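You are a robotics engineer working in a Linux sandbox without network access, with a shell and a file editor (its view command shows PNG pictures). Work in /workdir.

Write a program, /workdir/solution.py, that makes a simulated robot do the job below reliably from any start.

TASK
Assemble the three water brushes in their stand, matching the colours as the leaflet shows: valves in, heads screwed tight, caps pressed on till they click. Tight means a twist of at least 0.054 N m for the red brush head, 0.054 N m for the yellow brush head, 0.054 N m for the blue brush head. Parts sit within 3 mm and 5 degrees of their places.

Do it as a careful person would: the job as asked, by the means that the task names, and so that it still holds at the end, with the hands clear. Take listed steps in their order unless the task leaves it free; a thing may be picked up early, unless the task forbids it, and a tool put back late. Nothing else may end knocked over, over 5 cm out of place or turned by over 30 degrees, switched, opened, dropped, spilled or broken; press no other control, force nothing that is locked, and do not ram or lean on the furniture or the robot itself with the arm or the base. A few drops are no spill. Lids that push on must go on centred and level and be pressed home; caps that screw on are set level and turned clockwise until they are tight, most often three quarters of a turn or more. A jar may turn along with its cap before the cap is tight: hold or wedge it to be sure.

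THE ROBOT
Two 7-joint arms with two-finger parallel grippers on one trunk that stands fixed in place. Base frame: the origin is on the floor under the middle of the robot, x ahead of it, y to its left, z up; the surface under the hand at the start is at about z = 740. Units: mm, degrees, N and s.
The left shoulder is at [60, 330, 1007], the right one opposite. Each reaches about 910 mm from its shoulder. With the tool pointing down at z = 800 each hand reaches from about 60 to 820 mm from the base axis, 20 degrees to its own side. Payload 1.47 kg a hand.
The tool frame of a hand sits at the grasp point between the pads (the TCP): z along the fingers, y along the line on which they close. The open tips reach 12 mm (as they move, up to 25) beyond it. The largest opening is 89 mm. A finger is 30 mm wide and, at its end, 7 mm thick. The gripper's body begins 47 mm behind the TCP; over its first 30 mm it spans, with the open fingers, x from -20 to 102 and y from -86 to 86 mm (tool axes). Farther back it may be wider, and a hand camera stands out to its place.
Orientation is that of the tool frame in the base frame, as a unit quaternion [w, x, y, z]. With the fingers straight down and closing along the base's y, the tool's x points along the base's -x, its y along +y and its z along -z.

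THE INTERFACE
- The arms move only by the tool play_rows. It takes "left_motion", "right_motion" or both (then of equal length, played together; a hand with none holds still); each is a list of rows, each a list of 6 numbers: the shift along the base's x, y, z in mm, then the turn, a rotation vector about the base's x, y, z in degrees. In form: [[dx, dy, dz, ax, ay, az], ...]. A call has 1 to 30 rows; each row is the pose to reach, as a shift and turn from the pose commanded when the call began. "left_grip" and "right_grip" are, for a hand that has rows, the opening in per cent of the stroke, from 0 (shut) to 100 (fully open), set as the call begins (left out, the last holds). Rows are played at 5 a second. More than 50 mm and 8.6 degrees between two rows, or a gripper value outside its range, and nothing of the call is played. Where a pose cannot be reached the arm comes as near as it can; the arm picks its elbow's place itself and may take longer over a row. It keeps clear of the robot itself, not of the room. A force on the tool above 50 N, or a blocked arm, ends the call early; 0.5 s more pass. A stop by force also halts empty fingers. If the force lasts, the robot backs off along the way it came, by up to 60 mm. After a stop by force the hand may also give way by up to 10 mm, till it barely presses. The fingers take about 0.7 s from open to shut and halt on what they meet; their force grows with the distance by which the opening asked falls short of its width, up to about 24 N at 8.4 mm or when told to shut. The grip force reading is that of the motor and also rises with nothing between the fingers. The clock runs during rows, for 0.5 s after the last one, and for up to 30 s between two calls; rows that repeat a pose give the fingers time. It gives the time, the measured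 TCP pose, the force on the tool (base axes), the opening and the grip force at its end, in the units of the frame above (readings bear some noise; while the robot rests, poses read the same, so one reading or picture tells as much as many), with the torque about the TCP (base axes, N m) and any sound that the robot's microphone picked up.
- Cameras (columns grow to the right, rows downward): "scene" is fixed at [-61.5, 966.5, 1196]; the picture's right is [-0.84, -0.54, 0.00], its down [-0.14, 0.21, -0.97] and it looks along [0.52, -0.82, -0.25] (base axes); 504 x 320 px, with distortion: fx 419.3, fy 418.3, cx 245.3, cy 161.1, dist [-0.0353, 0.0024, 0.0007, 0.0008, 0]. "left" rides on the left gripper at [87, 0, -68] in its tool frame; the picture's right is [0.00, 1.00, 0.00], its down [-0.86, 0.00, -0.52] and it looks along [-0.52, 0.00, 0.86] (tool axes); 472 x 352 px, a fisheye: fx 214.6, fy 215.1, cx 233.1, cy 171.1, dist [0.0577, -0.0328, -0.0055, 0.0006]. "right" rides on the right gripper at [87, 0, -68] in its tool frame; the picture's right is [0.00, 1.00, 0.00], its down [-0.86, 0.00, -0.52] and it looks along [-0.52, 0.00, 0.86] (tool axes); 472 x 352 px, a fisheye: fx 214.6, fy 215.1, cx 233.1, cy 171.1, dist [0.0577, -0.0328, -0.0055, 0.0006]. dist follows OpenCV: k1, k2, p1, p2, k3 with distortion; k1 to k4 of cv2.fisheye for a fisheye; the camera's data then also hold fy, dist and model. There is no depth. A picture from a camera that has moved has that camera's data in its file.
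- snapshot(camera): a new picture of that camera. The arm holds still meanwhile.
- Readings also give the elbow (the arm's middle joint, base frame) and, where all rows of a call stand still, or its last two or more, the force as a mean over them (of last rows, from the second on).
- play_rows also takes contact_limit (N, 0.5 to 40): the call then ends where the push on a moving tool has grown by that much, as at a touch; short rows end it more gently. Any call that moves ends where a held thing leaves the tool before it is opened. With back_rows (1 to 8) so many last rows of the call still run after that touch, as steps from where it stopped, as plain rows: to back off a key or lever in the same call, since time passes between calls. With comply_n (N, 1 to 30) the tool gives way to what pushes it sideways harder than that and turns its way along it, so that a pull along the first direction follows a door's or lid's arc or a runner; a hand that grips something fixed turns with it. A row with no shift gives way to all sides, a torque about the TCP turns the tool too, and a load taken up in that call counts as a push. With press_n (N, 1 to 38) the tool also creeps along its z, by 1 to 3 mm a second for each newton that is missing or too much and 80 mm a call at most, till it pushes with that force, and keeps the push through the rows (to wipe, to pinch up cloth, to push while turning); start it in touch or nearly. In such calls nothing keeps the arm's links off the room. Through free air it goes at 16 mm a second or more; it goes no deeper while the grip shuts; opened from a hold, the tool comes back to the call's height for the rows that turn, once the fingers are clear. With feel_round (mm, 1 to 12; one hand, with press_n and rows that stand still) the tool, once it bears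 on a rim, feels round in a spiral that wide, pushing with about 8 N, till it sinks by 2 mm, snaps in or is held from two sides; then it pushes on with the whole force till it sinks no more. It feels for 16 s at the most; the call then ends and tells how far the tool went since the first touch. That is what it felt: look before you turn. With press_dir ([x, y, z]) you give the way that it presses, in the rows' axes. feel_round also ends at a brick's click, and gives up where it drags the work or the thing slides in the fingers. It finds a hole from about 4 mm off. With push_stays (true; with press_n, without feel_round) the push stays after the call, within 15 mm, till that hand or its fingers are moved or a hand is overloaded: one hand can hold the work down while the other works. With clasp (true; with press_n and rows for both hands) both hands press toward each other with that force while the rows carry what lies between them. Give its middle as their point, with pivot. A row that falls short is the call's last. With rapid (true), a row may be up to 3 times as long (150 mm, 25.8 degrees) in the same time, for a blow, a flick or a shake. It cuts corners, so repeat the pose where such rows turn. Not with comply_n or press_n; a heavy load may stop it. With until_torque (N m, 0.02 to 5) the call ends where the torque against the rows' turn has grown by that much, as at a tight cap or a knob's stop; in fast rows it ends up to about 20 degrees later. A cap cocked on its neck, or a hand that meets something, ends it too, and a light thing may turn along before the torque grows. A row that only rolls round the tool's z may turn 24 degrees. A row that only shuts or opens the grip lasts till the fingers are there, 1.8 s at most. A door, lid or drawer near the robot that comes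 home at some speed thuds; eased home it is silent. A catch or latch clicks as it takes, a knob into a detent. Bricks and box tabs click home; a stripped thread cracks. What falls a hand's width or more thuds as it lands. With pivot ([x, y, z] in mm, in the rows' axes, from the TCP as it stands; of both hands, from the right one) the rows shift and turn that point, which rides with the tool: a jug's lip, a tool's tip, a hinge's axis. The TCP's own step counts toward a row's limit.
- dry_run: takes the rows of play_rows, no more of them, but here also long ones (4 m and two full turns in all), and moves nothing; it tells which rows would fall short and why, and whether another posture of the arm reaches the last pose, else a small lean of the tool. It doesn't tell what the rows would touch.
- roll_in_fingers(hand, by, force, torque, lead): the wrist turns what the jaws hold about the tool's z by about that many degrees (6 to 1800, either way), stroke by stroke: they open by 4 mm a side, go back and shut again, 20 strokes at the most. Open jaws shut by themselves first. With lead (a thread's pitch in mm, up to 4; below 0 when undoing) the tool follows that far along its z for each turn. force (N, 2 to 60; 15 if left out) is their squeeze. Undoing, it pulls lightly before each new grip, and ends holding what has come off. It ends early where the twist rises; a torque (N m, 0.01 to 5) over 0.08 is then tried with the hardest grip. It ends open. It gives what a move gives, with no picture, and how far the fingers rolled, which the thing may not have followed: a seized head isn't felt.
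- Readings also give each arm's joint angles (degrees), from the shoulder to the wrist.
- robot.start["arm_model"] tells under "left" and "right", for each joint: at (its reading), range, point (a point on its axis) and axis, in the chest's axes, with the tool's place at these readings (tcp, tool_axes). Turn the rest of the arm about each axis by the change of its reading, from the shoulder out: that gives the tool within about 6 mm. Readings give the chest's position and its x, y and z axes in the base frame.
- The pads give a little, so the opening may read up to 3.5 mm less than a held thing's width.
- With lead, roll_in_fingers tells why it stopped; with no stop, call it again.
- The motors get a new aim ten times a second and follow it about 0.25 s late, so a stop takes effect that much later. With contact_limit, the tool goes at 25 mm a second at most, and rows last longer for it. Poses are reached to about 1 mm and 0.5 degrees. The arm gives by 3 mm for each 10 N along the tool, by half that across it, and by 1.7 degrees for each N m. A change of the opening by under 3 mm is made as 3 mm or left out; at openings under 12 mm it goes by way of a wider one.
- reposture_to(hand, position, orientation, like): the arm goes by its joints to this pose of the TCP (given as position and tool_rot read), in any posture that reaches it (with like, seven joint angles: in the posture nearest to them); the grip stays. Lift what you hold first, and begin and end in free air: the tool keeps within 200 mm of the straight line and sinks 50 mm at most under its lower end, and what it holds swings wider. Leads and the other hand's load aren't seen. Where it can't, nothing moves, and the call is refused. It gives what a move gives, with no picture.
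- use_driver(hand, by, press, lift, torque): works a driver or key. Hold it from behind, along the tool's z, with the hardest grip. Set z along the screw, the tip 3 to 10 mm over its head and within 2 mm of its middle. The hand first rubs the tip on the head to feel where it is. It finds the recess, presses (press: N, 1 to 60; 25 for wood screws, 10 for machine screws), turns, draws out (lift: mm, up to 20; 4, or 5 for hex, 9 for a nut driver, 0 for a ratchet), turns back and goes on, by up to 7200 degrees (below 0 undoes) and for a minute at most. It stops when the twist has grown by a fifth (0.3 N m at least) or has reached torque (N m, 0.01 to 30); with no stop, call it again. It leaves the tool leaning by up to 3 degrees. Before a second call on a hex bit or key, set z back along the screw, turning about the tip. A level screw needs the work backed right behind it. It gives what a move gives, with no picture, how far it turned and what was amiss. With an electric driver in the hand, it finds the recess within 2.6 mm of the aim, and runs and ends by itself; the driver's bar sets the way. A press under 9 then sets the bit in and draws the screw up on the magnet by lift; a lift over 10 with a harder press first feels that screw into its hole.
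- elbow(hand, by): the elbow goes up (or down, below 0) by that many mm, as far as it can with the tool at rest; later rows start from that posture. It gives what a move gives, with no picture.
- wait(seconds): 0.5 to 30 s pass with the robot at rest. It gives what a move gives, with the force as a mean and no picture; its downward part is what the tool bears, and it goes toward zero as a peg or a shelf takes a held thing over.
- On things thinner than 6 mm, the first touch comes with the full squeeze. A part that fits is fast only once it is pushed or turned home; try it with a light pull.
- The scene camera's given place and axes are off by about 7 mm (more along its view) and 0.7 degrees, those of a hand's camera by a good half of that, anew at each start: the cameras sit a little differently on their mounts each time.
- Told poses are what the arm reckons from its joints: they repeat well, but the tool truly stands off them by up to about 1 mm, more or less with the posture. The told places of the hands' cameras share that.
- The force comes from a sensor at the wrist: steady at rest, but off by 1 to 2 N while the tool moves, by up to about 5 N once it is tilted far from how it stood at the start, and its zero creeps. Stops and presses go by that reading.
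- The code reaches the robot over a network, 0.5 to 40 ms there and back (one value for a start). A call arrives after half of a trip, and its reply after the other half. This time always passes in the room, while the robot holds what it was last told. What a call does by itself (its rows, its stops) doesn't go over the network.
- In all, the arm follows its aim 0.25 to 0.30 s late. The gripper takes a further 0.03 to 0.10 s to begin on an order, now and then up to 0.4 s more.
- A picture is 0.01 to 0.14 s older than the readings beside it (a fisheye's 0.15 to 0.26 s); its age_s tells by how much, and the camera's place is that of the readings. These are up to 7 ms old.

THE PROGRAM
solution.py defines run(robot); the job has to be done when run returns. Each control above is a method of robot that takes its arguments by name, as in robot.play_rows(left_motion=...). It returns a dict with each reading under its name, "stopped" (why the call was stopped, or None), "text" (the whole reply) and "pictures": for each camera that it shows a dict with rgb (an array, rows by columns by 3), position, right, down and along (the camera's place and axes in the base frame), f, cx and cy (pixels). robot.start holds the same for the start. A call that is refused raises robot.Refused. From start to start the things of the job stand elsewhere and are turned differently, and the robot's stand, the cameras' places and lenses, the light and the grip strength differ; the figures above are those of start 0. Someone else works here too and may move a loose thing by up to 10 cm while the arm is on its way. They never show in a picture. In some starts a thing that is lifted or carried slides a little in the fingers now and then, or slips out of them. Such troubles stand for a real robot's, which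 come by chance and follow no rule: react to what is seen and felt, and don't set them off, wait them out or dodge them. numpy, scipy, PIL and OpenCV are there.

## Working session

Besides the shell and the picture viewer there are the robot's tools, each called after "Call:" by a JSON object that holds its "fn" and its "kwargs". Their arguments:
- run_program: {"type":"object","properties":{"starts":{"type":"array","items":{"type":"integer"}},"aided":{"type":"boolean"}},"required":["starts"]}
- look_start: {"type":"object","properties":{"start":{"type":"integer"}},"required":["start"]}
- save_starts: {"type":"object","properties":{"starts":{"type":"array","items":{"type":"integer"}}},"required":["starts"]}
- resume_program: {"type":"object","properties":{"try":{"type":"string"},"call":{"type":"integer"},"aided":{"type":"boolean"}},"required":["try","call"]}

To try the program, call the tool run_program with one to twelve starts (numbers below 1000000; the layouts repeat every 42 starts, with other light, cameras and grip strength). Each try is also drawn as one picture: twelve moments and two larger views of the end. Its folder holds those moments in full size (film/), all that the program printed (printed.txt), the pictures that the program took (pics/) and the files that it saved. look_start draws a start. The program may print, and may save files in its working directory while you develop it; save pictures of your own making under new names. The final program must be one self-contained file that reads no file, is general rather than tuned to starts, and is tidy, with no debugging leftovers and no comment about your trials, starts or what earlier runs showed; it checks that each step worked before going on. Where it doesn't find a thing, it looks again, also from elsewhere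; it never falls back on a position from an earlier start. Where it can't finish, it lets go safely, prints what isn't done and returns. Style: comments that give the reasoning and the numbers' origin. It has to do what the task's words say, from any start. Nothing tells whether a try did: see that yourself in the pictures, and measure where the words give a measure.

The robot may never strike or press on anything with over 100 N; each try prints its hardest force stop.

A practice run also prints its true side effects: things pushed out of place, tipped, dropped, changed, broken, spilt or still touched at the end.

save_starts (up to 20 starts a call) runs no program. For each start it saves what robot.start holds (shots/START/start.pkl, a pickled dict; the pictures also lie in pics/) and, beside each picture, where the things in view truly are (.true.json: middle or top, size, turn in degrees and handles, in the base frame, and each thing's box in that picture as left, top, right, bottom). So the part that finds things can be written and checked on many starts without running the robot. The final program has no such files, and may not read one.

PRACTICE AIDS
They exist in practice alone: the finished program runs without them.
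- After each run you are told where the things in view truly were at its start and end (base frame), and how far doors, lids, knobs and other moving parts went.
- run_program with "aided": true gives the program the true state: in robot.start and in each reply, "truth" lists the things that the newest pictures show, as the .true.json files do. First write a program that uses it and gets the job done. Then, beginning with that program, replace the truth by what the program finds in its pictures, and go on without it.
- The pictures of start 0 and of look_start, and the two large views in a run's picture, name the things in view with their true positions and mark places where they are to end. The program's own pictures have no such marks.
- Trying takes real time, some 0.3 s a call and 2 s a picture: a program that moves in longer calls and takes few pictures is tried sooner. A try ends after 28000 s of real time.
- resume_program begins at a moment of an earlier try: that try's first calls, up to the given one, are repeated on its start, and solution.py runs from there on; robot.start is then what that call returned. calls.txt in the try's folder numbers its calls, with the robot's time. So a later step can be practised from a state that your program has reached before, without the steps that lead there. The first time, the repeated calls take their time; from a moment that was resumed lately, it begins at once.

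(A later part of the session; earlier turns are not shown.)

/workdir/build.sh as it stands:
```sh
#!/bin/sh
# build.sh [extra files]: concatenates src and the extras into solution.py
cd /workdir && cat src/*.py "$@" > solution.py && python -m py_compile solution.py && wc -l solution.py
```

```bash
cd /workdir && ./build.sh && sed -n 1,520p solution.py
```

```text
2188 solution.py
"""Assembles three water brushes in their stand, in the leaflet's order: barrels, valves, heads, caps.

Lengths are in mm and angles in degrees, in the base frame unless said otherwise.
"""
import copy
import functools
import itertools

import cv2
import numpy as np
from scipy.optimize import least_squares
from scipy.spatial.transform import Rotation

HANDS = ("left", "right")
COLOURS = ("red", "yellow", "blue")
X, Y, Z = np.eye(3)

# Sizes of the things, measured on rectified close-up pictures and by touch.
TABLE = 740.0
BOARD_TOP = TABLE + 9
STAND_SIZE = np.array([176.0, 72.0, 36.0])
STAND_TOP = TABLE + STAND_SIZE[2]
SOCKET_SIZE = np.array([21.0, 16.0])
SOCKET_DEPTH = 28.0
SOCKET_PITCH = 56.0
DOT_OFFSET = 25.0          # from a socket to its coloured dot
DOT_RADIUS = 7.5
DOT_HEIGHT = 0.5           # the dots are stickers that stand a little proud
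STAND_OFFSET = 4.0         # from the row of sockets to the stand's middle, toward the dots
LEAFLET_SIZE = np.array([420.0, 297.0])
LEAFLET_LEAN = 27.0

# The parts as convex pieces: a material ("own" is the part's colour) and (height, radius) pairs, counted from the end
# that goes down. The barrel's flat body is given apart; only its neck is round.
BARREL_BODY = np.array([20.0, 15.0, 90.5])
BORE_RADIUS = 4.2
SHAPES = {
    "barrel": [("own", [(90, 6.5), (102, 6.5)])],
    "valve": [("dark", [(0, 2.3), (1.8, 3.6), (10, 3.6)]), ("dark", [(10, 5.7), (19.3, 5.7), (20, 5)]), ("dark", [(20, 1.7), (22, 1.7)])],
    "head": [("own", [(0, 10), (26.5, 10)]), (None, [(26.5, 7.7), (36, 7.7), (44, 3.4)]), (None, [(44, 3.2), (48, 3.6), (60, 0.5)])],
    "cap": [("own", [(0, 9.5), (47.5, 9.6), (49, 8.6)])],
}
KINDS = list(SHAPES)
LENGTH = {kind: shape[-1][1][-1][0] for kind, shape in SHAPES.items()}
MIDDLE = {"barrel": 51.0, "valve": 13.0, "head": 13.25, "cap": 24.5}   # of the piece that shows the part's colour


class Trouble(Exception):
    """A step did not work out; the caller looks again or gives up."""


def unit(v):
    v = np.asarray(v, float)
    return v / np.sqrt((v * v).sum(axis=-1, keepdims=True))


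def turn(axis, degrees):
    return cv2.Rodrigues(np.radians(degrees) * np.asarray(axis, float))[0]


def turn_between(R_from, R_to):
    """The rotation vector, in degrees about the base's axes, that takes one orientation to the other."""
    return Rotation.from_matrix(R_to @ R_from.T).as_rotvec(degrees=True)


def heading(degrees):
    return turn(Z, degrees)[:, 0]


def heading_of(v):
    return float(np.degrees(np.arctan2(v[1], v[0])))


def angle(u, v):
    return float(np.degrees(np.arccos(np.clip(unit(u) @ unit(v), -1, 1))))


def frame(z, x_near):
    """Axes with the given z, and with x as near to x_near as it can be."""
    z = unit(z)
    x = unit(x_near - z * (x_near @ z))
    return np.column_stack([x, np.cross(z, x), z])


def grid(*ranges):
    return np.array(list(itertools.product(*ranges)), float)


class Pose:
    """A place p and axes R (as columns)."""

    def __init__(self, p, R):
        self.p, self.R = np.asarray(p, float), np.asarray(R, float)

    def __call__(self, local):
        return np.asarray(local, float) @ self.R.T + self.p

    def __matmul__(self, other):
        return Pose(self(other.p), self.R @ other.R)

    def __add__(self, shift):
        return Pose(self.p + shift, self.R)

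    def __sub__(self, shift):
        return Pose(self.p - shift, self.R)

    def local(self, points):
        return (np.asarray(points, float) - self.p) @ self.R

    def inverse(self):
        return Pose(-self.p @ self.R, self.R.T)

    def nudged(self, change):
        """Shifted by change[:3] and turned by change[3:] (degrees), both in its own axes."""
        return self @ Pose(change[:3], turn(change[3:], 1.0))

    def spun(self, clockwise):
        """Turned about the vertical."""
        return Pose(self.p, turn(Z, -clockwise) @ self.R)

    def toward(self, other, share):
        return Pose(self.p + share * (other.p - self.p), turn(turn_between(self.R, other.R), share) @ self.R)

    @property
    def axis(self):
        return self.R[:, 2]


# ---------------------------------------------------------------- what stands on the table

class Solid:
    """A box, or a cylinder along its z, by its middle and half sizes."""

    def __init__(self, pose, half, round_=False):
        self.pose, self.half, self.round = pose, np.array(half, float), round_

    @property
    def reach(self):
        """From its middle along the base's axes."""
        return np.abs(self.pose.R) @ self.half

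    def distance(self, points):
        """Below 0 for points inside."""
        x, y, z = np.abs(self.pose.R.T @ (points - self.pose.p).T)
        if self.round:
            x, y = np.sqrt(x * x + y * y), -np.inf
        x, y, z = x - self.half[0], y - self.half[1], z - self.half[2]
        outside = np.sqrt(np.maximum(x, 0) ** 2 + np.maximum(y, 0) ** 2 + np.maximum(z, 0) ** 2)
        return outside + np.minimum(np.maximum(np.maximum(x, y), z), 0)

    def blocks(self, points, eye):
        """Which points the solid, taken as a box, hides from the eye. Points on its near faces are not hidden."""
        start = self.pose.local(eye)
        way = self.pose.local(points) - start + 1e-9
        a, b = (-self.half - start) / way, (self.half - start) / way
        enter, leave = np.minimum(a, b).max(axis=1), np.maximum(a, b).min(axis=1)
        return (enter < leave) & (enter < 0.99) & (leave > 0)


class Heap(Solid):
    """Something of unknown shape, by the cells of a plan that it covers. Its height isn't seen, so it is taken as that
    of a crumpled shirt: 25 mm at its edge, and 65 mm farther in."""

    def __init__(self, plan, covered):
        low, high = plan.points[covered].min(axis=0) * [1, 1, 0] + TABLE * Z, plan.points[covered].max(axis=0) * [1, 1, 0] + (TABLE + 65) * Z
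        super().__init__(Pose((low + high) / 2, np.eye(3)), (high - low) / 2)
        outside, inside = (cv2.distanceTransform(cells.astype(np.uint8), cv2.DIST_L2, 5) for cells in (~covered, covered))
        self.corner, self.step, self.outside = plan.LOW, plan.step, (outside - inside) * plan.step

    def distance(self, points):
        outside = sample(self.outside, (points[:, :2] - self.corner)[:, ::-1] / self.step)
        above = points[:, 2] - TABLE - np.clip(25 - outside, 25, 65)
        return np.hypot(np.maximum(outside, 0), np.maximum(above, 0)) + np.minimum(np.maximum(outside, above), 0)


def block(pose, middle, size, round_=False):
    return Solid(Pose(pose(middle), pose.R), np.array(size) / 2, round_)


def ring(radius, z=0.0, x=0.0, y=0.0):
    around = np.arange(24) * np.pi / 12
    return np.column_stack([x + radius * np.cos(around), y + radius * np.sin(around), np.full(24, z)])


def corners(middle, size):
    return np.array(middle) + grid(*[(-0.5, 0.5)] * 3) * size


class Part:
    """A barrel, valve, head or cap. Its pose sits on the end that goes down, with z toward the other end."""

    def __init__(self, kind, colour, pose):
        self.kind, self.colour, self.pose = kind, colour, pose

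    def __str__(self):
        return self.kind if self.kind == "valve" else f"{self.colour} {self.kind}"

    def at(self, pose):
        return Part(self.kind, self.colour, pose)

    @property
    def middle(self):
        """The middle of the piece that shows the part's colour."""
        return self.pose(MIDDLE[self.kind] * Z)

    def pieces(self):
        """Convex pieces, as (vertices in the part's axes, material)."""
        out = [(np.vstack([ring(radius, z) for z, radius in profile]), self.colour if material == "own" else material)
               for material, profile in SHAPES[self.kind]]
        if self.kind == "barrel":   # its long edges are rounded by 4.5 mm, its ends by 3 mm
            x, y, half = BARREL_BODY / 2 - [4.5, 4.5, 0]
            body = [ring(radius, half + end * (half - short), sx * x, sy * y)[::2]
                    for sx, sy, end in grid(*[(-1, 1)] * 3) for radius, short in ((4.5, 3), (3.6, 0.9), (1.5, 0))]
            out.append((np.vstack(body), self.colour))
        return out

    def vertices(self):
        return self.pose(np.vstack([vertices for vertices, _ in self.pieces()]))

    def solids(self):
        out = []
        for _, profile in SHAPES[self.kind]:
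            (bottom, _), (top, radius) = np.min(profile, axis=0), np.max(profile, axis=0)
            out.append(block(self.pose, [0, 0, (bottom + top) / 2], [2 * radius, 2 * radius, top - bottom], True))
        if self.kind == "barrel":
            out.append(block(self.pose, [0, 0, BARREL_BODY[2] / 2], BARREL_BODY))
        return out

    def balls(self):
        """Rows of (x, y, z, radius) that cover the part."""
        along = np.linspace(6, LENGTH[self.kind] - 6, 6)
        return np.column_stack([self.pose(np.outer(along, Z)), np.full(6, 7.0 if self.kind == "valve" else 11.0)])


class Board:
    """A parts board, by the middle of its top: it carries either two rails and a bar, or six pegs."""
    SIZE = 200.0
    RAILS = [((-60, 0, 6), (8, 168, 12)), ((-5, 0, 6), (8, 168, 12)), ((75, 0, 7), (24, 160, 14))]
    PEGS = [((x, y, 4), (12, 12, 8)) for x in (-50, 50) for y in (-61, 0, 61)]

    def __init__(self, pose, railed):
        self.pose, self.railed = pose, railed

    def pieces(self):
        tops = [corners(middle, size) for middle, size in self.RAILS] if self.railed else \
            [np.vstack([ring(size[0] / 2, z, x, y) for z in (0, size[2])]) for (x, y, _), size in self.PEGS]
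        plate = corners([0, 0, (TABLE - BOARD_TOP) / 2], [self.SIZE, self.SIZE, BOARD_TOP - TABLE])
        return [(plate, "wood")] + [(top, None) for top in tops]

    def solids(self):
        plate = block(self.pose, [0, 0, -20], [self.SIZE, self.SIZE, 40])   # into the table: nothing lies under it
        return [plate] + [block(self.pose, middle, size, not self.railed)
                          for middle, size in (self.RAILS if self.railed else self.PEGS)]


class World:
    """What the robot believes about the table."""

    def __init__(self):
        self.stand = None      # Pose on the middle socket's mouth: x toward the blue socket or the red, y toward the dots
        self.slots = {}        # colour -> x of its socket in the stand's axes
        self.leaflet = None    # Pose on the middle of its lower edge: y up the sheet, z out of its face
        self.boards = []
        self.clutter = []      # solids round things that are no part of the job
        self.loose = []        # parts on the table
        self.built = {colour: [] for colour in COLOURS}   # kinds in each socket, from the bottom up
        self.fast = set()      # those of them, as (kind, colour), that are felt to be home
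        self.mistaken = []     # places where something looked like a part from afar, but not from near

    def socket(self, colour):
        return Pose(self.stand([self.slots[colour], 0, 0]), self.stand.R)

    def seat(self, kind, colour):
        """Where a part sits when it is home."""
        above_floor = {"barrel": 0, "valve": 92, "head": 90, "cap": 117}[kind]
        return self.socket(colour) + Z * (above_floor - SOCKET_DEPTH)

    def brush_solids(self, but=None):
        out = []
        for colour, kinds in self.built.items():
            for kind in kinds if colour != but else ():
                # A head that is not yet screwed down stands up to 12 mm higher.
                for lift in (0, 12) if kind == "head" and (kind, colour) not in self.fast else (0,):
                    out += Part(kind, colour, self.seat(kind, colour) + Z * lift).solids()
        return out

    def fixtures(self):
        out = []
        if self.leaflet is not None:
            out.append(block(self.leaflet, [0, LEAFLET_SIZE[1] / 2, -40], [*LEAFLET_SIZE, 80]))
        if self.stand is not None:
            out.append(block(self.stand, [0, STAND_OFFSET, -STAND_SIZE[2] / 2], STAND_SIZE))
        return out

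    def supports(self):
        return self.fixtures() + [solid for board in self.boards for solid in board.solids()]

    def solids(self, skip=(), skip_brush=None):
        things = [solid for thing in self.boards + self.loose if thing not in skip for solid in thing.solids()]
        return things + self.clutter + self.fixtures() + self.brush_solids(but=skip_brush)


def near(solids, point, within):
    return [solid for solid in solids if solid.distance(point[None])[0] < within]


def clearance(balls, solids, table=True):
    """The least gap between balls, as rows of (x, y, z, radius), and the solids or the table."""
    centres, radii = balls[:, :3], balls[:, 3]
    least = float((centres[:, 2] - radii).min() - TABLE) if table else 60.0
    low, high = (centres - radii[:, None]).min(axis=0), (centres + radii[:, None]).max(axis=0)
    for solid in solids:
        if (np.maximum(low - solid.pose.p, solid.pose.p - high) - solid.reach).max() < least:
            least = min(least, float((solid.distance(centres) - radii).min()))
    return least


# ---------------------------------------------------------------- the robot's shape and joints

STROKE = 88.8
FINGER_HALF_WIDTH = 15.0


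def tip_depth(opening):
    """How far the fingertips reach beyond the TCP: they swing on 55 mm links, 12 mm when open and 25 at most."""
    return np.sqrt(55.0 ** 2 - (opening / 2 - 9) ** 2) - 30


@functools.lru_cache
def finger_balls(opening):
    """Points on both fingers, in tool axes: 7 mm thick over the last 12 mm, and 13 mm thick behind that."""
    across = np.linspace(-FINGER_HALF_WIDTH, FINGER_HALF_WIDTH, 9)
    outline = [(0, 0), (3.5, 0), (7, 0), (0, 6), (7, 6), (0, 12), (7, 12), (13, 12), (0, 20), (13, 20),
               (0, 30), (13, 30), (0, 45), (13, 45)]
    return np.array([(x, side * (opening / 2 + out), tip_depth(opening) - back, 0)
                     for x in across for side in (-1, 1) for out, back in outline])


@functools.lru_cache
def palm_balls(opening):
    """The rest of the hand, as the other hand's camera shows it: knuckles, body, a box on its back, the camera."""
    tip = tip_depth(opening)
    balls = [(x, side * (opening / 2 + out), tip - back, 9) for side in (-1, 1)
             for x, out, back in ((0, 16, 52), (0, 28, 63), (0, 38, 70), (0, 46, 75), (-8, 7, 58), (8, 7, 58))]
    balls += [(x, y, -63, 14) for x in (-12, 12) for y in (-42, -21, 0, 21, 42)]
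    balls += [(0, y, z, r) for y in (-26, 0, 26) for z, r in ((-85, 31), (-115, 36), (-150, 39))]
    balls += [(-46, y, z, 18) for y in (-9, 9) for z in (-100, -120)]
    balls += [(96, 0, -88, 24), (68, 0, -110, 12), (0, 0, -190, 56), (0, 0, -245, 48)]
    return np.array(balls, float)


def finger_boxes(opening):
    """Corners of the convex pieces that hide part of the hand's own picture: tips, fingers, knuckles and links."""
    tip, half = tip_depth(opening), opening / 2
    spans = [((-15, 15), (half, half + 7), (tip - 12, tip)), ((-15, 15), (half, half + 13), (tip - 48, tip - 12)),
             ((-18, 18), (half, half + 19), (tip - 64, tip - 46)), ((-9, 9), (half, half + 34), (tip - 80, tip - 55)),
             ((-9, 9), (half, half + 58), (tip - 85, tip - 68))]
    return [grid(*span) * [1, side, 1] for span in spans for side in (-1, 1)]


def placed(balls, pose):
    return np.column_stack([pose(balls[:, :3]), balls[:, 3]])


class Arm:
    """Forward and inverse kinematics from the robot's own description of its joints."""

    def __init__(self, model, chest):
        self.at, self.range = np.array(model["at"]), np.array(model["range"])
        self.range[5, 0] += 11   # with the wrist bent back nearly all the way, the robot often picks a posture of its own
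        self.points, self.axes = np.array(model["point"]) + chest, unit(model["axis"])
        self.tool = Pose(np.array(model["tcp"]) + chest,
                         Rotation.from_matrix(np.array(model["tool_axes"]).T).as_matrix())

    def chain(self, joints):
        """The tool's pose, and each joint's point and axis."""
        R, shift, points, axes = np.eye(3), np.zeros(3), np.empty((7, 3)), np.empty((7, 3))
        for i, change in enumerate(joints - self.at):
            points[i], axes[i] = R @ self.points[i] + shift, R @ self.axes[i]
            R = R @ turn(self.axes[i], change)
            shift = points[i] - R @ self.points[i]
        return Pose(shift, R) @ self.tool, points, axes

    def solve(self, pose, seed, margin=6.0):
        """Joints near the seed that reach the pose (damped least squares; 1 radian counts as 200 mm), or None."""
        joints, best = np.array(seed, float), np.inf
        for step in range(60):
            tool, points, axes = self.chain(joints)
            error = np.r_[pose.p - tool.p, 200 * cv2.Rodrigues(pose.R @ tool.R.T)[0].ravel()]
            size = np.linalg.norm(error)
            if size < 0.3:
                return joints
            if step % 8 == 7:
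                if size > 0.9 * best:
                    break
                best = size
            J = np.vstack([np.cross(axes, tool.p - points).T, 200 * axes.T])
            change = J.T @ np.linalg.solve(J @ J.T + 150 * np.eye(6), error * min(1, 130 / size))
            joints = np.clip(joints + np.degrees(change), self.range[:, 0] + margin, self.range[:, 1] - margin)
        return None

    def may_reach(self, pose):
        """By the arm's model the wrist is 247 mm behind the TCP and 76 mm off its axis, and 648 mm from the shoulder
        at full stretch."""
        x, y, z = pose.local(self.points[0])
        return np.hypot(np.hypot(x, y) - 76, z + 247) < 646

    def postures(self, pose, near):
        """Several ways to reach a pose: from the given joints, and from each way that the wrist can fold."""
        if not self.may_reach(pose):
            return []
        to_tool = pose.p - self.points[0]
        seeds = [near]
        for roll, bend in ((0, 60), (0, -40), (-85, 60), (85, 60), (-85, -50), (85, -50)):
            seed = np.array([heading_of(to_tool) * self.axes[0][2], 25, 0, 100, roll, bend, 0])
            tool, _, axes = self.chain(seed)
            seed[6] = np.degrees(np.arctan2(np.cross(tool.R[:, 0], pose.R[:, 0]) @ axes[6], tool.R[:, 0] @ pose.R[:, 0]))
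            seeds.append(seed)
            if abs(seed[6]) > 120:
                seeds.append(np.r_[seed[:6], -np.sign(seed[6]) * 150])
        found = []
        for seed in seeds:
            joints = self.solve(pose, seed, margin=14)
            if joints is not None and all(np.abs(joints - other).max() > 15 for other in found):
                found.append(joints)
        return found

    def strain(self, joints):
        """A cost, in degrees of travel, of postures that leave little room: near a limit, stretched, with the wrist
        bent far back, or with the elbow low or near the trunk."""
        room = np.minimum(joints - self.range[:, 0], self.range[:, 1] - joints)
        elbow = self.chain(joints)[1][3]
        return 4 * np.maximum(35 - room, 0).sum() + 6 * max(45 - joints[3], 0) + 12 * max(-55 - joints[5], 0) \
            + 2 * max(60 - elbow[2] + self.points[0][2], 0) + max(200 - np.hypot(*elbow[:2]), 0)

    def balls(self, joints):
        """The links from the shoulder to the wrist. The forearm runs along the fifth axis, off the elbow's line, and
        ends in a housing whose corners stand out by 80 mm."""
        _, points, axes = self.chain(joints)
        forearm = points[4] - axes[4] * ((points[4] - points[3]) @ axes[4])
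        spans = ((points[1], points[3], 68, 5), (points[3], forearm, 62, 2), (forearm, points[4], 54, 8),
                 (points[4], points[4], 84, 1))
        return np.vstack([np.column_stack([np.linspace(a, b, n), np.full(n, r)]) for a, b, r, n in spans])


# ---------------------------------------------------------------- moving

# The hand camera in tool axes as designed; each run measures how it really sits.
CAMERA = Pose([86.5, 0, -67.7], frame([-0.516, 0, 0.857], Y))
TRUNK = np.array([[-50.0, 0, 1007, 100]])   # a ball round its top, which a forearm that comes from behind would meet
PARK_OUT = 520.0   # an idle hand waits this far to its own side, clear of everything the other one does


class Hand:
    """One arm with its gripper and camera."""

    def __init__(self, cell, name):
        self.cell, self.name = cell, name
        self.side = 1 if name == "left" else -1
        start = cell.robot.start
        self.arm = Arm(start["arm_model"][name], np.array(start["chest position"]))
        self.mount = Pose(np.zeros(3), np.eye(3))   # the camera's true pose in its told pose
        self.white = np.ones(3)                     # the table's colour in this camera
        self.held = None                            # the part in the fingers, in tool axes
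        self.asked = self.pose

    def read(self, what):
        return np.array(self.cell.reply[f"{self.name}_{what}"], float)

    @property
    def pose(self):
        w, x, y, z = self.read("tool_rot")
        return Pose(self.read("position"), Rotation.from_quat([x, y, z, w]).as_matrix())

    @property
    def joints(self):
        return self.read("joint angles")

    @property
    def opening(self):
        return float(self.read("width"))

    @property
    def other(self):
        return self.cell.hands[HANDS[self.name == "left"]]

    def tool_balls(self, opening=None):
        opening = self.opening if opening is None else opening
        balls = [finger_balls(opening)[::5], palm_balls(opening)]
        return np.vstack(balls + ([self.held.balls()] if self.held else []))

    def room(self, joints, solids, tool_balls):
        """The least gap of the whole arm to the table's things, to the other arm, to its own hand and to the trunk."""
        links, tool = self.arm.balls(joints), placed(tool_balls, self.arm.chain(joints)[0])
        other = np.vstack([self.other.arm.balls(self.other.joints), placed(palm_balls(STROKE), self.other.pose)])
        mine = np.vstack([links, tool[tool[:, 3] > 12]])
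        return min(clearance(np.vstack([links, tool]), solids), gap(mine, other) - 40,
                   gap(tool[::2], links[:6]), gap(links[:-1], TRUNK))

    def posture(self, pose, solids, near=None, need=8.0, opening=None, tool_balls=None):
        """The cheapest clear posture for a pose as (cost, joints), or None."""
        near = self.joints if near is None else near
        balls = self.tool_balls(opening) if tool_balls is None else tool_balls
        found = [(travel(near, joints) + self.arm.strain(joints), joints) for joints in self.arm.postures(pose, near)]
        for cost, joints in sorted(found, key=lambda option: option[0]):
            if self.room(joints, solids, balls) >= need:
                return cost, joints
        return None

    def raised(self, joints, by, solids):
        """The roomiest posture that has the tool so much higher, or drawn inward as well; None if there is none."""
        tool, balls = self.arm.chain(joints)[0], self.tool_balls()
        inward = unit(self.arm.points[0] + 330 * X + Y * self.side * 60 - tool.p) * [1, 1, 0]
        options = [self.arm.solve(tool + by * step, joints) for step in (Z, Z + inward, 0.3 * Z + inward)]
        return max((option for option in options if option is not None), key=lambda option: self.room(option, solids, balls), default=None)

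    def tightest(self, way, solids):
        """Where a way lacks room the most, as (lack, leg, joints), or None if it is clear."""
        balls, lacks = self.tool_balls(), []
        ends = [(self.room(end, solids, balls), end) for end in (way[0], way[-1])]
```

```bash
cd /workdir && sed -n 520,1000p solution.py
```

```text
        ends = [(self.room(end, solids, balls), end) for end in (way[0], way[-1])]
        for leg, (a, b) in enumerate(zip(way, way[1:])):
            for joints in np.linspace(a, b, int(np.abs(b - a).max() / 3) + 3)[1:-1]:
                # 30 mm of room on the way; near an end, no more than that end has, plus a little per degree.
                need = min(30, *(room - 3 + 0.3 * np.abs(joints - end).max() for room, end in ends))
                lacks.append((need - self.room(joints, solids, balls), leg, joints))
        worst = max(lacks, key=lambda lack: lack[0])
        return worst if worst[0] > 0 else None

    def route(self, goal, solids):
        """Postures to pass on the way to the goal. It is raised wherever it is tight; where that doesn't do, the hand
        rises first and comes down last."""
        for lift in (0, 60, 130):
            lifted = [self.raised(end, lift, solids) for end in (self.joints, goal) if lift]
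            way = [self.joints, *(joints for joints in lifted if joints is not None), goal]
            for _ in range(5 if lift else 3):
                tight = self.tightest(way, solids)
                if tight is None:
                    return way
                lack, leg, joints = tight
                joints = self.raised(joints, lack + 35, solids)
                if joints is None:
                    break
                way.insert(leg + 1, joints)
        raise Trouble(f"the {self.name} hand finds no clear way")

    def go(self, goal, pose=None):
        """Goes by the joints to a posture, round the things on the table."""
        solids = self.cell.world.solids()
        try:
            way = self.route(goal, solids)
        except Trouble:
            self.hops(self.route(self.home(), solids))
            way = self.route(goal, solids)
        self.hops(way, pose)

    def hops(self, way, last_pose=None):
        """The robot picks its own path, and only over a short swing is that sure to be the one that was checked."""
        stops = [joints for a, b in zip(way, way[1:]) for joints in np.linspace(a, b, int(travel(a, b) / 90) + 2)[1:]]
        for joints in stops:
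            self.hop(joints, last_pose if joints is stops[-1] else None)

    def hop(self, goal, pose=None, depth=0):
        """The robot refuses a swing that sags or bulges much; halves of the same swing do neither."""
        pose = pose or self.arm.chain(goal)[0]
        x, y, z, w = Rotation.from_matrix(pose.R).as_quat().tolist()
        try:
            self.cell.call("reposture_to", hand=self.name, position=pose.p.tolist(), orientation=[w, x, y, z], like=goal.tolist())
            self.asked = pose
        except self.cell.robot.Refused:
            if depth == 3:
                self.glide(pose)
            else:
                self.hop((self.joints + goal) / 2, None, depth + 1)
                self.hop(goal, pose, depth + 1)
        if np.linalg.norm(self.pose.p - pose.p) > 12:
            self.glide(self.pose + 25 * unit(unit(self.pose.p - pose.p) + 1.5 * Z))   # off whatever it may be leaning on
            raise Trouble(f"the {self.name} hand was held up on its way")
        if np.linalg.norm(self.read("elbow") - self.arm.chain(goal)[1][3]) > 60:
            raise Trouble(f"the {self.name} arm took another posture than the one that was checked")

    def home(self, out=330.0):
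        """A posture high over the table's near edge, fingers down and forward."""
        pose = Pose([430, self.side * out, 1030], frame(-Z + 0.4 * X, X))
        return self.arm.solve(pose, [0, -10, 0, 120, 0, 50, 0])

    def park(self):
        if self.pose.p[1] * self.side < PARK_OUT - 30:
            self.go(self.home(PARK_OUT))

    def rows(self, rows, opening=None, **options):
        """Plays rows and tells why they stopped, or None."""
        options[f"{self.name}_motion"] = np.asarray(rows, float).tolist()
        if opening is not None:
            options[f"{self.name}_grip"] = float(np.clip(100 * opening / STROKE, 0, 100))
        return self.cell.call("play_rows", **options)["stopped"]

    @property
    def aim(self):
        """The pose that rows count from. It is the one last asked for, which the arm misses by some 0.5 mm, anew
        for each pose; where the arm is far from that, it was stopped and counts from where it is."""
        now = self.pose
        on_course = np.linalg.norm(self.asked.p - now.p) < 1.8 and np.linalg.norm(turn_between(self.asked.R, now.R)) < 1.5
        return self.asked if on_course else now

    def glide(self, pose, step=35.0, **options):
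        """A straight move. Tells why it stopped, or None."""
        while True:
            start = self.aim
            move = np.r_[pose.p - start.p, turn_between(start.R, pose.R)]
            count = int(max(np.linalg.norm(move[:3]) / step, np.linalg.norm(move[3:]) / 8)) + 1
            stopped = self.rows([move * (i + 1) / count for i in range(count)][:30], **options)
            # After a touch the robot counts from the line, as far along as the tool got.
            share = (self.pose.p - start.p) @ move[:3] / (move[:3] @ move[:3] + 1e-6) if stopped else min(30 / count, 1)
            self.asked = start.toward(pose, share)
            if stopped or count <= 30:
                return stopped

    def spin(self, middle, to, step=22.0, **options):
        """Turns the tool about the vertical to so many degrees clockwise from the middle pose. Tells why it stopped,
        or None."""
        by = to + turn_between(middle.R, self.aim.R)[2]
        count = int(abs(by) / (step if middle.axis[2] < -0.999 else 8)) + 1   # only a pure roll may have longer rows
        self.asked = middle.spun(to)
        # The last row comes twice, since the wrist lags behind.
        return self.rows([[0, 0, 0, 0, 0, -by * min(i + 1, count) / count] for i in range(count + 1)], **options)

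    def grip(self, opening):
        self.rows(np.zeros((1, 6)), opening)

    def reach(self, pose, solids=None):
        """Goes to a pose by whatever way is clear."""
        found = self.posture(pose, self.cell.world.solids() if solids is None else solids, need=3)
        if found is None:
            raise Trouble(f"the {self.name} hand can't reach its place")
        self.go(found[1], pose)

    def picture(self):
        """A picture is up to 0.26 s older than the readings, so the arm rests for it first. Every picture also shows
        how a held part sits by now."""
        self.cell.call("wait", seconds=0.5)
        view = View(self.cell.robot.snapshot(camera=self.name)["pictures"][self.name], self)
        if holding(self):
            self.held = sight_held(self.held, view)
            view.cover([(view.tool @ self.held.pose)(vertices) for vertices, _ in self.held.pieces()])
        return view

    def viewpoint(self, target, eyes):
        """The cheapest clear (joints, pose) that has the target in sight from one of the given camera places."""
        solids, now, balls = self.cell.world.solids(), self.pose, self.tool_balls()
        options = []
        for rank, eye in enumerate(eyes):
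            ray, cost = unit(target - eye), 30 * rank + self.cell.whim(120)
            # The fingers hide the picture's lower third, so the target goes in its middle or up to 26 degrees higher.
            for roll, high in itertools.product(range(0, 360, 30), (0, 13, 26)):
                R = frame(ray, X + 0.01 * Y) @ turn(Z, roll) @ turn(X, -high)
                pose = Pose(eye, R) @ CAMERA.inverse()
                if pose.axis[2] < -0.4 and self.arm.may_reach(pose) and clearance(placed(balls, pose), solids) >= 15:
                    outward = unit((pose.p - self.arm.points[0]) * [1, 1, 0])
                    awkward = angle(pose.axis, 0.3 * outward - Z) + 0.15 * angle(pose.R[:, 0], outward)
                    options.append((cost + awkward + 0.5 * np.linalg.norm(turn_between(now.R, pose.R)), pose))
        reached = []
        for cost, pose in sorted(options, key=lambda option: option[0])[:25]:
            found = len(reached) < 4 and self.posture(pose, solids, need=15)
            if found:
                reached.append((cost + 0.2 * found[0], found[1], pose))
        return min(reached, key=lambda option: option[0])[1:] if reached else None

    def look(self, target, eyes):
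        found = self.viewpoint(target, eyes)
        if found is None:
            raise Trouble(f"the {self.name} hand finds no place to look from")
        self.go(*found)
        return self.picture().without_stand()


def gap(balls, others):
    apart = np.linalg.norm(balls[:, None, :3] - others[None, :, :3], axis=2)
    return float((apart - balls[:, None, 3] - others[None, :, 3]).min())


def travel(a, b):
    """The cost of going between two postures; the last joint only spins the hand, so it counts less."""
    return float(np.linalg.norm((a - b) * [1, 1, 1, 1, 1, 1, 0.6]))


class Cell:
    """The robot, its latest readings and its picture of the table."""

    def __init__(self, robot):
        self.robot, self.reply, self.world = robot, robot.start, World()
        self.hands = {name: Hand(self, name) for name in HANDS}
        self.clicks = 0     # heard so far
        self.setbacks = 0   # since the work last got further than ever
        self.chance = np.random.default_rng(0)

    def call(self, what, **arguments):
        self.reply = getattr(self.robot, what)(**arguments)
        self.clicks += any(line.startswith("heard") and ("snap" in line or "click" in line) for line in self.reply["text"].splitlines())
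        return self.reply

    def whim(self, size):
        """A random cost that comes in after a setback, so that the same choice isn't made over and over."""
        return self.chance.uniform(0, size) * min(self.setbacks / 2, 1)

    def nearest_first(self, point):
        return sorted(self.hands.values(), key=lambda hand: -hand.side * point[1])




# ---------------------------------------------------------------- pictures

HUES = {"red": 0, "yellow": 46, "blue": 221}


def ramp(value, zero, one):
    return np.clip((value - zero) / (one - zero), 0, 1)


def sample(image, pixels):
    """The image at fractional pixels, given in an array of any shape."""
    flat = np.asarray(pixels, np.float32).reshape(1, -1, 2)
    values = [cv2.remap(image, flat[:, at:at + 32000], None, cv2.INTER_LINEAR, borderMode=cv2.BORDER_REPLICATE)
              for at in range(0, flat.shape[1], 32000)]   # OpenCV limits a map's sides
    return np.hstack(values).reshape(np.shape(pixels)[:-1] + image.shape[2:])


class View:
    """A picture of a hand's fisheye camera, with the place that it was taken from."""

    def __init__(self, picture, hand):
        self.hand, self.tool, self.opening = hand, hand.pose, hand.opening
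        axes = np.column_stack([picture["right"], picture["down"], picture["along"]])
        # The camera's place is reckoned from the tool's, so that what is seen and where the tool goes agree.
        self.told = Pose(self.tool(CAMERA.p), Rotation.from_matrix(axes).as_matrix())
        self.focal, self.centre = np.array([picture["f"], picture["fy"]]), np.array([picture["cx"], picture["cy"]])
        self.lens = picture["dist"]
        self.rgb, self.maps, self.covers = picture["rgb"], {}, []

    @property
    def pose(self):
        return self.told @ self.hand.mount

    def project(self, points, pose=None):
        x, y, z = (pose or self.pose).local(np.reshape(points, (-1, 3))).T
        out = np.sqrt(x * x + y * y) + 1e-9
        off_axis = np.minimum(np.arctan2(out, z), 1.4)
        t, (k1, k2, k3, k4) = off_axis * off_axis, self.lens
        stretch = off_axis * (1 + t * (k1 + t * (k2 + t * (k3 + t * k4)))) / out
        pixels = np.array([x * stretch * self.focal[0] + self.centre[0], y * stretch * self.focal[1] + self.centre[1]]).T
        return pixels.reshape(np.shape(points)[:-1] + (2,))

    def scale(self, point):
        """Pixels per mm at a point."""
        return self.focal[0] / np.linalg.norm(point - self.pose.p)

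    def map(self, name):
        if name not in self.maps:
            self.maps[name] = self.make_map(name).astype(np.float32)
        return self.maps[name]

    def at(self, name, points):
        return sample(self.map(name), self.project(points))

    def make_map(self, name):
        """How much each pixel is like a material, from 0 to 1. With the table taken as neutral, the plastics have
        a saturation of 0.5 to 0.8; the wood has hue 33 and saturation 0.35."""
        if name == "rgb":
            return self.rgb / self.hand.white
        if name == "free":
            return self.free_pixels()
        hue, saturation, value = cv2.split(cv2.cvtColor(cv2.GaussianBlur(self.map("rgb"), (0, 0), 0.6), cv2.COLOR_RGB2HSV))
        saturation = saturation * value / (value + 6)   # the hue of nearly black pixels is only grain
        if name in HUES:
            off = np.abs((hue - HUES[name] + 180) % 360 - 180)
            strength = ramp(saturation + 0.014 * np.minimum(hue - 40, 12), 0.42, 0.58) if name == "yellow" \
                else ramp(saturation, 0.18, 0.45)
            # Closing fills the glint that runs along a round part.
            return cv2.morphologyEx(ramp(off, 24, 12) * strength, cv2.MORPH_CLOSE, np.ones((3, 3), np.uint8))
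        if name == "wood":
            return ramp(np.abs(hue - 31), 16, 8) * ramp(saturation, 0.1, 0.26)
        if name == "colourful":
            return ramp(saturation, 0.12, 0.35)
        if name == "dark":   # not bounded, so that it still tells black from the deep shadow at its foot
            return -1.5 * np.log(value + 4) - 1.5 * np.minimum(saturation, 0.3)
        # The black valves are darker or greyer than whatever is round them, in light and in shadow alike.
        blackness = -np.log(value + 4) - 2.5 * np.minimum(saturation, 0.3)
        size = int(np.clip(26 * self.focal[0] / max(self.told.p[2] - BOARD_TOP, 1), 15, 45))
        standing_out = cv2.morphologyEx(blackness, cv2.MORPH_TOPHAT, np.ones((size, size), np.uint8))
        blackest = cv2.dilate(cv2.blur(standing_out * self.map("free"), (3, 3)), np.ones((size // 2, size // 2), np.uint8))
        black = ramp(standing_out - np.clip(blackest - 0.8, 0, 0.6), 0.15, 0.65) * ramp(saturation, 0.3, 0.16) \
            * ramp(value / np.percentile(value, 85), 0.8, 0.55)
        # Blue blurred into wood looks grey too.
        return black * (1 - cv2.dilate(self.map("blue"), np.ones((5, 5), np.uint8)))

    def cover(self, pieces):
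        """From now on these convex pieces count as being in the way, like the hand."""
        self.covers += pieces
        self.maps.pop("free", None)

    def without_stand(self):
        """Covers the brushes and the stand's marks, which would pass for loose parts."""
        world = self.hand.cell.world
        self.cover([solid.pose(corners(np.zeros(3), 2 * solid.half)) for solid in world.brush_solids()])
        self.cover([world.stand(vertices) for vertices, _ in stand_marks(world)])
        return self

    def free_pixels(self):
        """1 inside the lens's circle wherever the hand itself is not in the way."""
        height, width = self.rgb.shape[:2]
        u, v = np.meshgrid(np.arange(width), np.arange(height))
        free = (np.hypot(u - self.centre[0], v - self.centre[1]) < 1.05 * self.focal[0]).astype(np.uint8)
        free[:2], free[int(self.centre[1] + 0.62 * self.focal[1]):] = 0, 0
        for vertices in [*map(self.tool, finger_boxes(self.opening)), *self.covers]:
            cv2.fillConvexPoly(free, cv2.convexHull(self.project(vertices).round().astype(np.int32)), 0)
        return cv2.erode(free, np.ones((3, 3), np.uint8))


# ---------------------------------------------------------------- laying a known shape over its edges in pictures

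def outline(pieces, pose, view):
    """The visible outline of convex pieces stacked along z: points in their axes, outward normals, and materials."""
    eye = pose.local(view.pose.p)
    axes = frame(np.mean([vertices.mean(axis=0) for vertices, _ in pieces], axis=0) - eye, unit([1, 0.37, 0.11]))

    def flat(points):   # as a pinhole camera that looks straight at the thing would see it
        v = (points - eye) @ axes
        return v[:, :2] / v[:, 2:]

    loops = [vertices[cv2.convexHull(flat(vertices).astype(np.float32), returnPoints=False).ravel()] for vertices, _ in pieces]
    loops = [np.vstack([loop, loop[:1]]) for loop in loops]
    depth = [np.abs(vertices[:, 2].mean() - eye[2]) for vertices, _ in pieces]
    points, normals, materials = [], [], []
    for i, loop in enumerate(loops):
        along = np.r_[0, np.cumsum(np.linalg.norm(np.diff(view.project(pose(loop)), axis=0), axis=1))]
        steps = np.arange(0.5, along[-1], 2.0)
        here, ahead = (np.column_stack([np.interp(s, along, loop[:, k]) for k in range(3)]) for s in (steps, steps + 0.4))
        for j, other in enumerate(loops):
            if j != i and (depth[j] < depth[i] or pieces[j][1] == pieces[i][1]):
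                rim = flat(other)
                outward = unit(np.diff(rim, axis=0) + 1e-12)[:, ::-1] * [1, -1]
                shown = ((flat(here)[:, None] - rim[:-1]) * outward).sum(axis=2).max(axis=1) > 0.5 / view.focal[0]
                here, ahead = here[shown], ahead[shown]
        points.append(here)
        normals.append(unit(view.project(pose(ahead)) - view.project(pose(here)) + 1e-9)[:, ::-1] * [1, -1])
        materials += [pieces[i][1]] * len(here)
    return np.vstack(points), np.vstack(normals), np.array(materials, object)


def edges(view, pixels, normals, materials, reach):
    """Along each normal, the offset of the nearest strong edge that has the material inside, and how clear it is."""
    steps = np.arange(-reach - 2, reach + 2.1, 0.5)
    lines = pixels[:, None] + steps[:, None] * normals[:, None]
    rgb = sample(view.map("rgb"), lines)
    slope = np.zeros(lines.shape[:2])
    slope[:, 1:-1] = np.linalg.norm(rgb[:, 2:] - rgb[:, :-2], axis=2) / (rgb.mean(axis=(1, 2))[:, None] + 25)
    right_way = np.full_like(slope, 0.4)
    for material in set(materials) - {None}:
        likeness = sample(view.map(material), lines[materials == material])
        right_way[materials == material, 4:-4] = np.clip(likeness[:, :-8] - likeness[:, 8:], 0.02, 1)
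    merit = np.sqrt(slope) * right_way * np.exp(-0.7 * (steps / reach) ** 2)
    merit[:, 1:-1] *= (slope[:, 1:-1] >= slope[:, 2:]) & (slope[:, 1:-1] >= slope[:, :-2])
    rows, best = np.arange(len(pixels)), merit[:, 4:-4].argmax(axis=1) + 4
    before, peak, after = (slope[rows, best + k] for k in (-1, 0, 1))
    offset = steps[best] + 0.25 * np.clip((before - after) / (before - 2 * peak + after - 1e-9), -2, 2)
    return offset, ramp(peak, 0.04, 0.14) * right_way[rows, best] * (merit[rows, best] > 0)


def shows(view, points, solids):
    """Which points are hidden neither by the hand nor by the given solids."""
    shown = view.at("free", points) > 0.99
    for solid in solids:
        shown &= ~solid.blocks(points, view.pose.p)
    return shown


def fit(pieces, pose, views, slack, pivot=np.zeros(3), reach=5.0, solids=(), masked=True):
    """Moves a shape until its outline lies on edges in all views. Slack tells how far (one sigma: mm along, then
    degrees about, its own axes) the given pose may be off at the pivot; reach is the first search's, in pixels.
    Returns the pose, and the share of the outline that then has an edge."""
    def moved(change):
        R = turn(change[3:], 1.0)
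        return pose @ Pose(pivot + change[:3] - R @ pivot, R)

    change, slack, support = np.zeros(6), np.maximum(slack, 1e-3), 0.0
    for radius in np.round(2 * np.geomspace(reach, 1.5, int(np.log2(reach) * 2))) / 2:
        now = moved(change)
        slopes, offsets, clear = [np.zeros((0, 6))], [[]], [[]]
        for view in views:
            points, normals, materials = outline(pieces, now, view)
            keep = shows(view, now(points), solids) if masked and len(points) else np.ones(len(points), bool)
            if keep.any():
                points, normals = points[keep], normals[keep]
                pixels, *shifted = view.project(now(points) + np.vstack([np.zeros(3), 0.1 * pose.R.T])[:, None])
                offset, clearness = edges(view, pixels, normals, materials[keep], radius)
                per_mm = ((shifted - pixels) * normals).sum(axis=2).T / 0.1
                slopes.append(np.hstack([per_mm, np.radians(np.cross((now(points) - now(pivot)) @ pose.R, per_mm))]))
                offsets.append(offset)
                clear.append(clearness)
        J, offsets, clear = np.vstack(slopes), np.concatenate(offsets), np.concatenate(clear)
        if not len(offsets):
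            break
        step = np.zeros(6)
        for width in (radius, radius / 2, radius / 3):   # reweighting lets go of edges that belong to other things
            weights = clear / (1 + ((offsets - J @ step) / width) ** 2) ** 2
            step = np.linalg.solve((J.T * weights) @ J + np.diag(slack ** -2), (J.T * weights) @ offsets - change / slack ** 2)
        change = change + step
        support = float((ramp(clear, 0, 0.35) * ramp(np.abs(offsets - J @ step), 1.4, 0.6)).mean())
    return moved(change), support


def best_fit(pieces, poses, *arguments, clearly=0.04):
    """A fit from each of several first guesses; a later guess has to be clearly better than the first."""
    fits = [fit(pieces, pose, *arguments) for pose in poses]
    best = max(fits, key=lambda result: result[1])
    return best if best[1] > fits[0][1] + clearly else fits[0]


# ---------------------------------------------------------------- finding the fixtures

class Plan:
    """The work area from above, on a grid with x down the rows and y along them."""
    LOW, HIGH = np.array([330.0, -660.0]), np.array([990.0, 600.0])

    def __init__(self, views, z, step=2.0):
        self.views, self.step = views, step
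        x, y = np.meshgrid(*(np.arange(a, b, step) for a, b in zip(self.LOW, self.HIGH)), indexing="ij")
        self.points = np.dstack([x, y, np.full_like(x, z)])
        self.pixels = [view.project(self.points) for view in views]
        # A near view counts for more than a far one.
        self.weights = [(sample(view.map("free"), pixels) > 0.99) * (300 / np.linalg.norm(self.points - view.pose.p, axis=2)) ** 3
                        for view, pixels in zip(views, self.pixels)]

    def layers(self, name):
        return [sample(view.map(name), pixels) for view, pixels in zip(self.views, self.pixels)]

    def mean(self, name):
        total = sum(weight * layer for weight, layer in zip(self.weights, self.layers(name)))
        return (total / (sum(self.weights) + 0.01)).astype(np.float32)

    def spots(self, name, inner, outer):
        """How much a disc of the material stands out from a ring that begins at the outer radius."""
        reach = int((outer + 4) / self.step)
        radius = self.step * np.hypot(*np.mgrid[-reach:reach + 1, -reach:reach + 1])
        disc, around = radius <= inner, (radius >= outer) & (radius <= outer + 4)
        return cv2.filter2D(self.mean(name), -1, disc / disc.sum() - around / around.sum())

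    def peaks(self, score, apart, least, most, heights=None):
        """The best (score, point) pairs that lie apart."""
        score, found = score.copy(), []
        points = self.points if heights is None else np.dstack([self.points[..., :2], heights])
        while len(found) < most and score.max() > least:
            at = np.unravel_index(score.argmax(), score.shape)
            found.append((float(score[at]), points[at]))
            cv2.circle(score, (int(at[1]), int(at[0])), int(apart / self.step), -1, -1)
        return found


def table_colour(views):
    """The table fills most of a view from high up, so the median tint of its well-lit pixels is the table's."""
    pixels = np.concatenate([view.rgb[20:200:4, 100:380:4].reshape(-1, 3) for view in views]).astype(float)
    pixels = pixels[(pixels.max(axis=1) < 250) & (pixels.max(axis=1) > 50)]
    return 3 * np.median(pixels / pixels.sum(axis=1, keepdims=True), axis=0)


def stand_marks(world):
    """The dots, and the mouths of the sockets that are still empty."""
    marks = [(ring(DOT_RADIUS, DOT_HEIGHT, x, DOT_OFFSET), colour) for colour, x in world.slots.items()]
    return marks + [(corners([x, 0, 0], [*SOCKET_SIZE, 0]), "dark") for colour, x in world.slots.items() if not world.built[colour]]


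def dot_rows(view):
    """Where one view shows a red, a yellow and a blue dot in a row at the sockets' pitch, as (stand, slots) pairs."""
    plan = Plan([view], STAND_TOP)
    for dots in itertools.product(*(plan.peaks(plan.spots(colour, 6, 10), 15, 0.15, 6) for colour in COLOURS)):
        for order, sign in itertools.product(((0, 1, 2), (1, 0, 2), (0, 2, 1)), (1, -1)):
            a, b, c = (dots[i][1] for i in order)
            if np.linalg.norm(a + c - 2 * b) < 10 and abs(np.linalg.norm(c - a) - 2 * SOCKET_PITCH) < 9:
                R = frame(Z, sign * (c - a))
                yield (Pose((a + b + c) / 3 - DOT_OFFSET * R[:, 1], R),
                       {COLOURS[i]: sign * (place - 1) * SOCKET_PITCH for place, i in enumerate(order)})


def find_stand(world, views):
    """Takes the row of dots that the most views bear out; the leaflet's print has such rows too. Each view gets
    its own fit, since a camera may not be calibrated yet. Tells if the stand was found."""
    options = []
    for pose, slots in itertools.chain(*map(dot_rows, views)):
        if slots == world.slots or not world.slots:
            trial = copy.copy(world)
            trial.stand, trial.slots = pose, slots
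            fits = [fit(stand_marks(trial), pose, [view], [8, 8, 0, 0, 0, 3], reach=9, solids=trial.brush_solids()) for view in views]
            options.append((sum(support ** 3 for _, support in fits), fits, slots))
    if not options or max(option[0] for option in options) < 0.5:
        return False
    _, fits, world.slots = max(options, key=lambda option: option[0])
    world.stand = max(zip(fits, views), key=lambda pair: pair[0][1] ** 2 * pair[1].scale(pair[0][0].p))[0][0]
    return True
```

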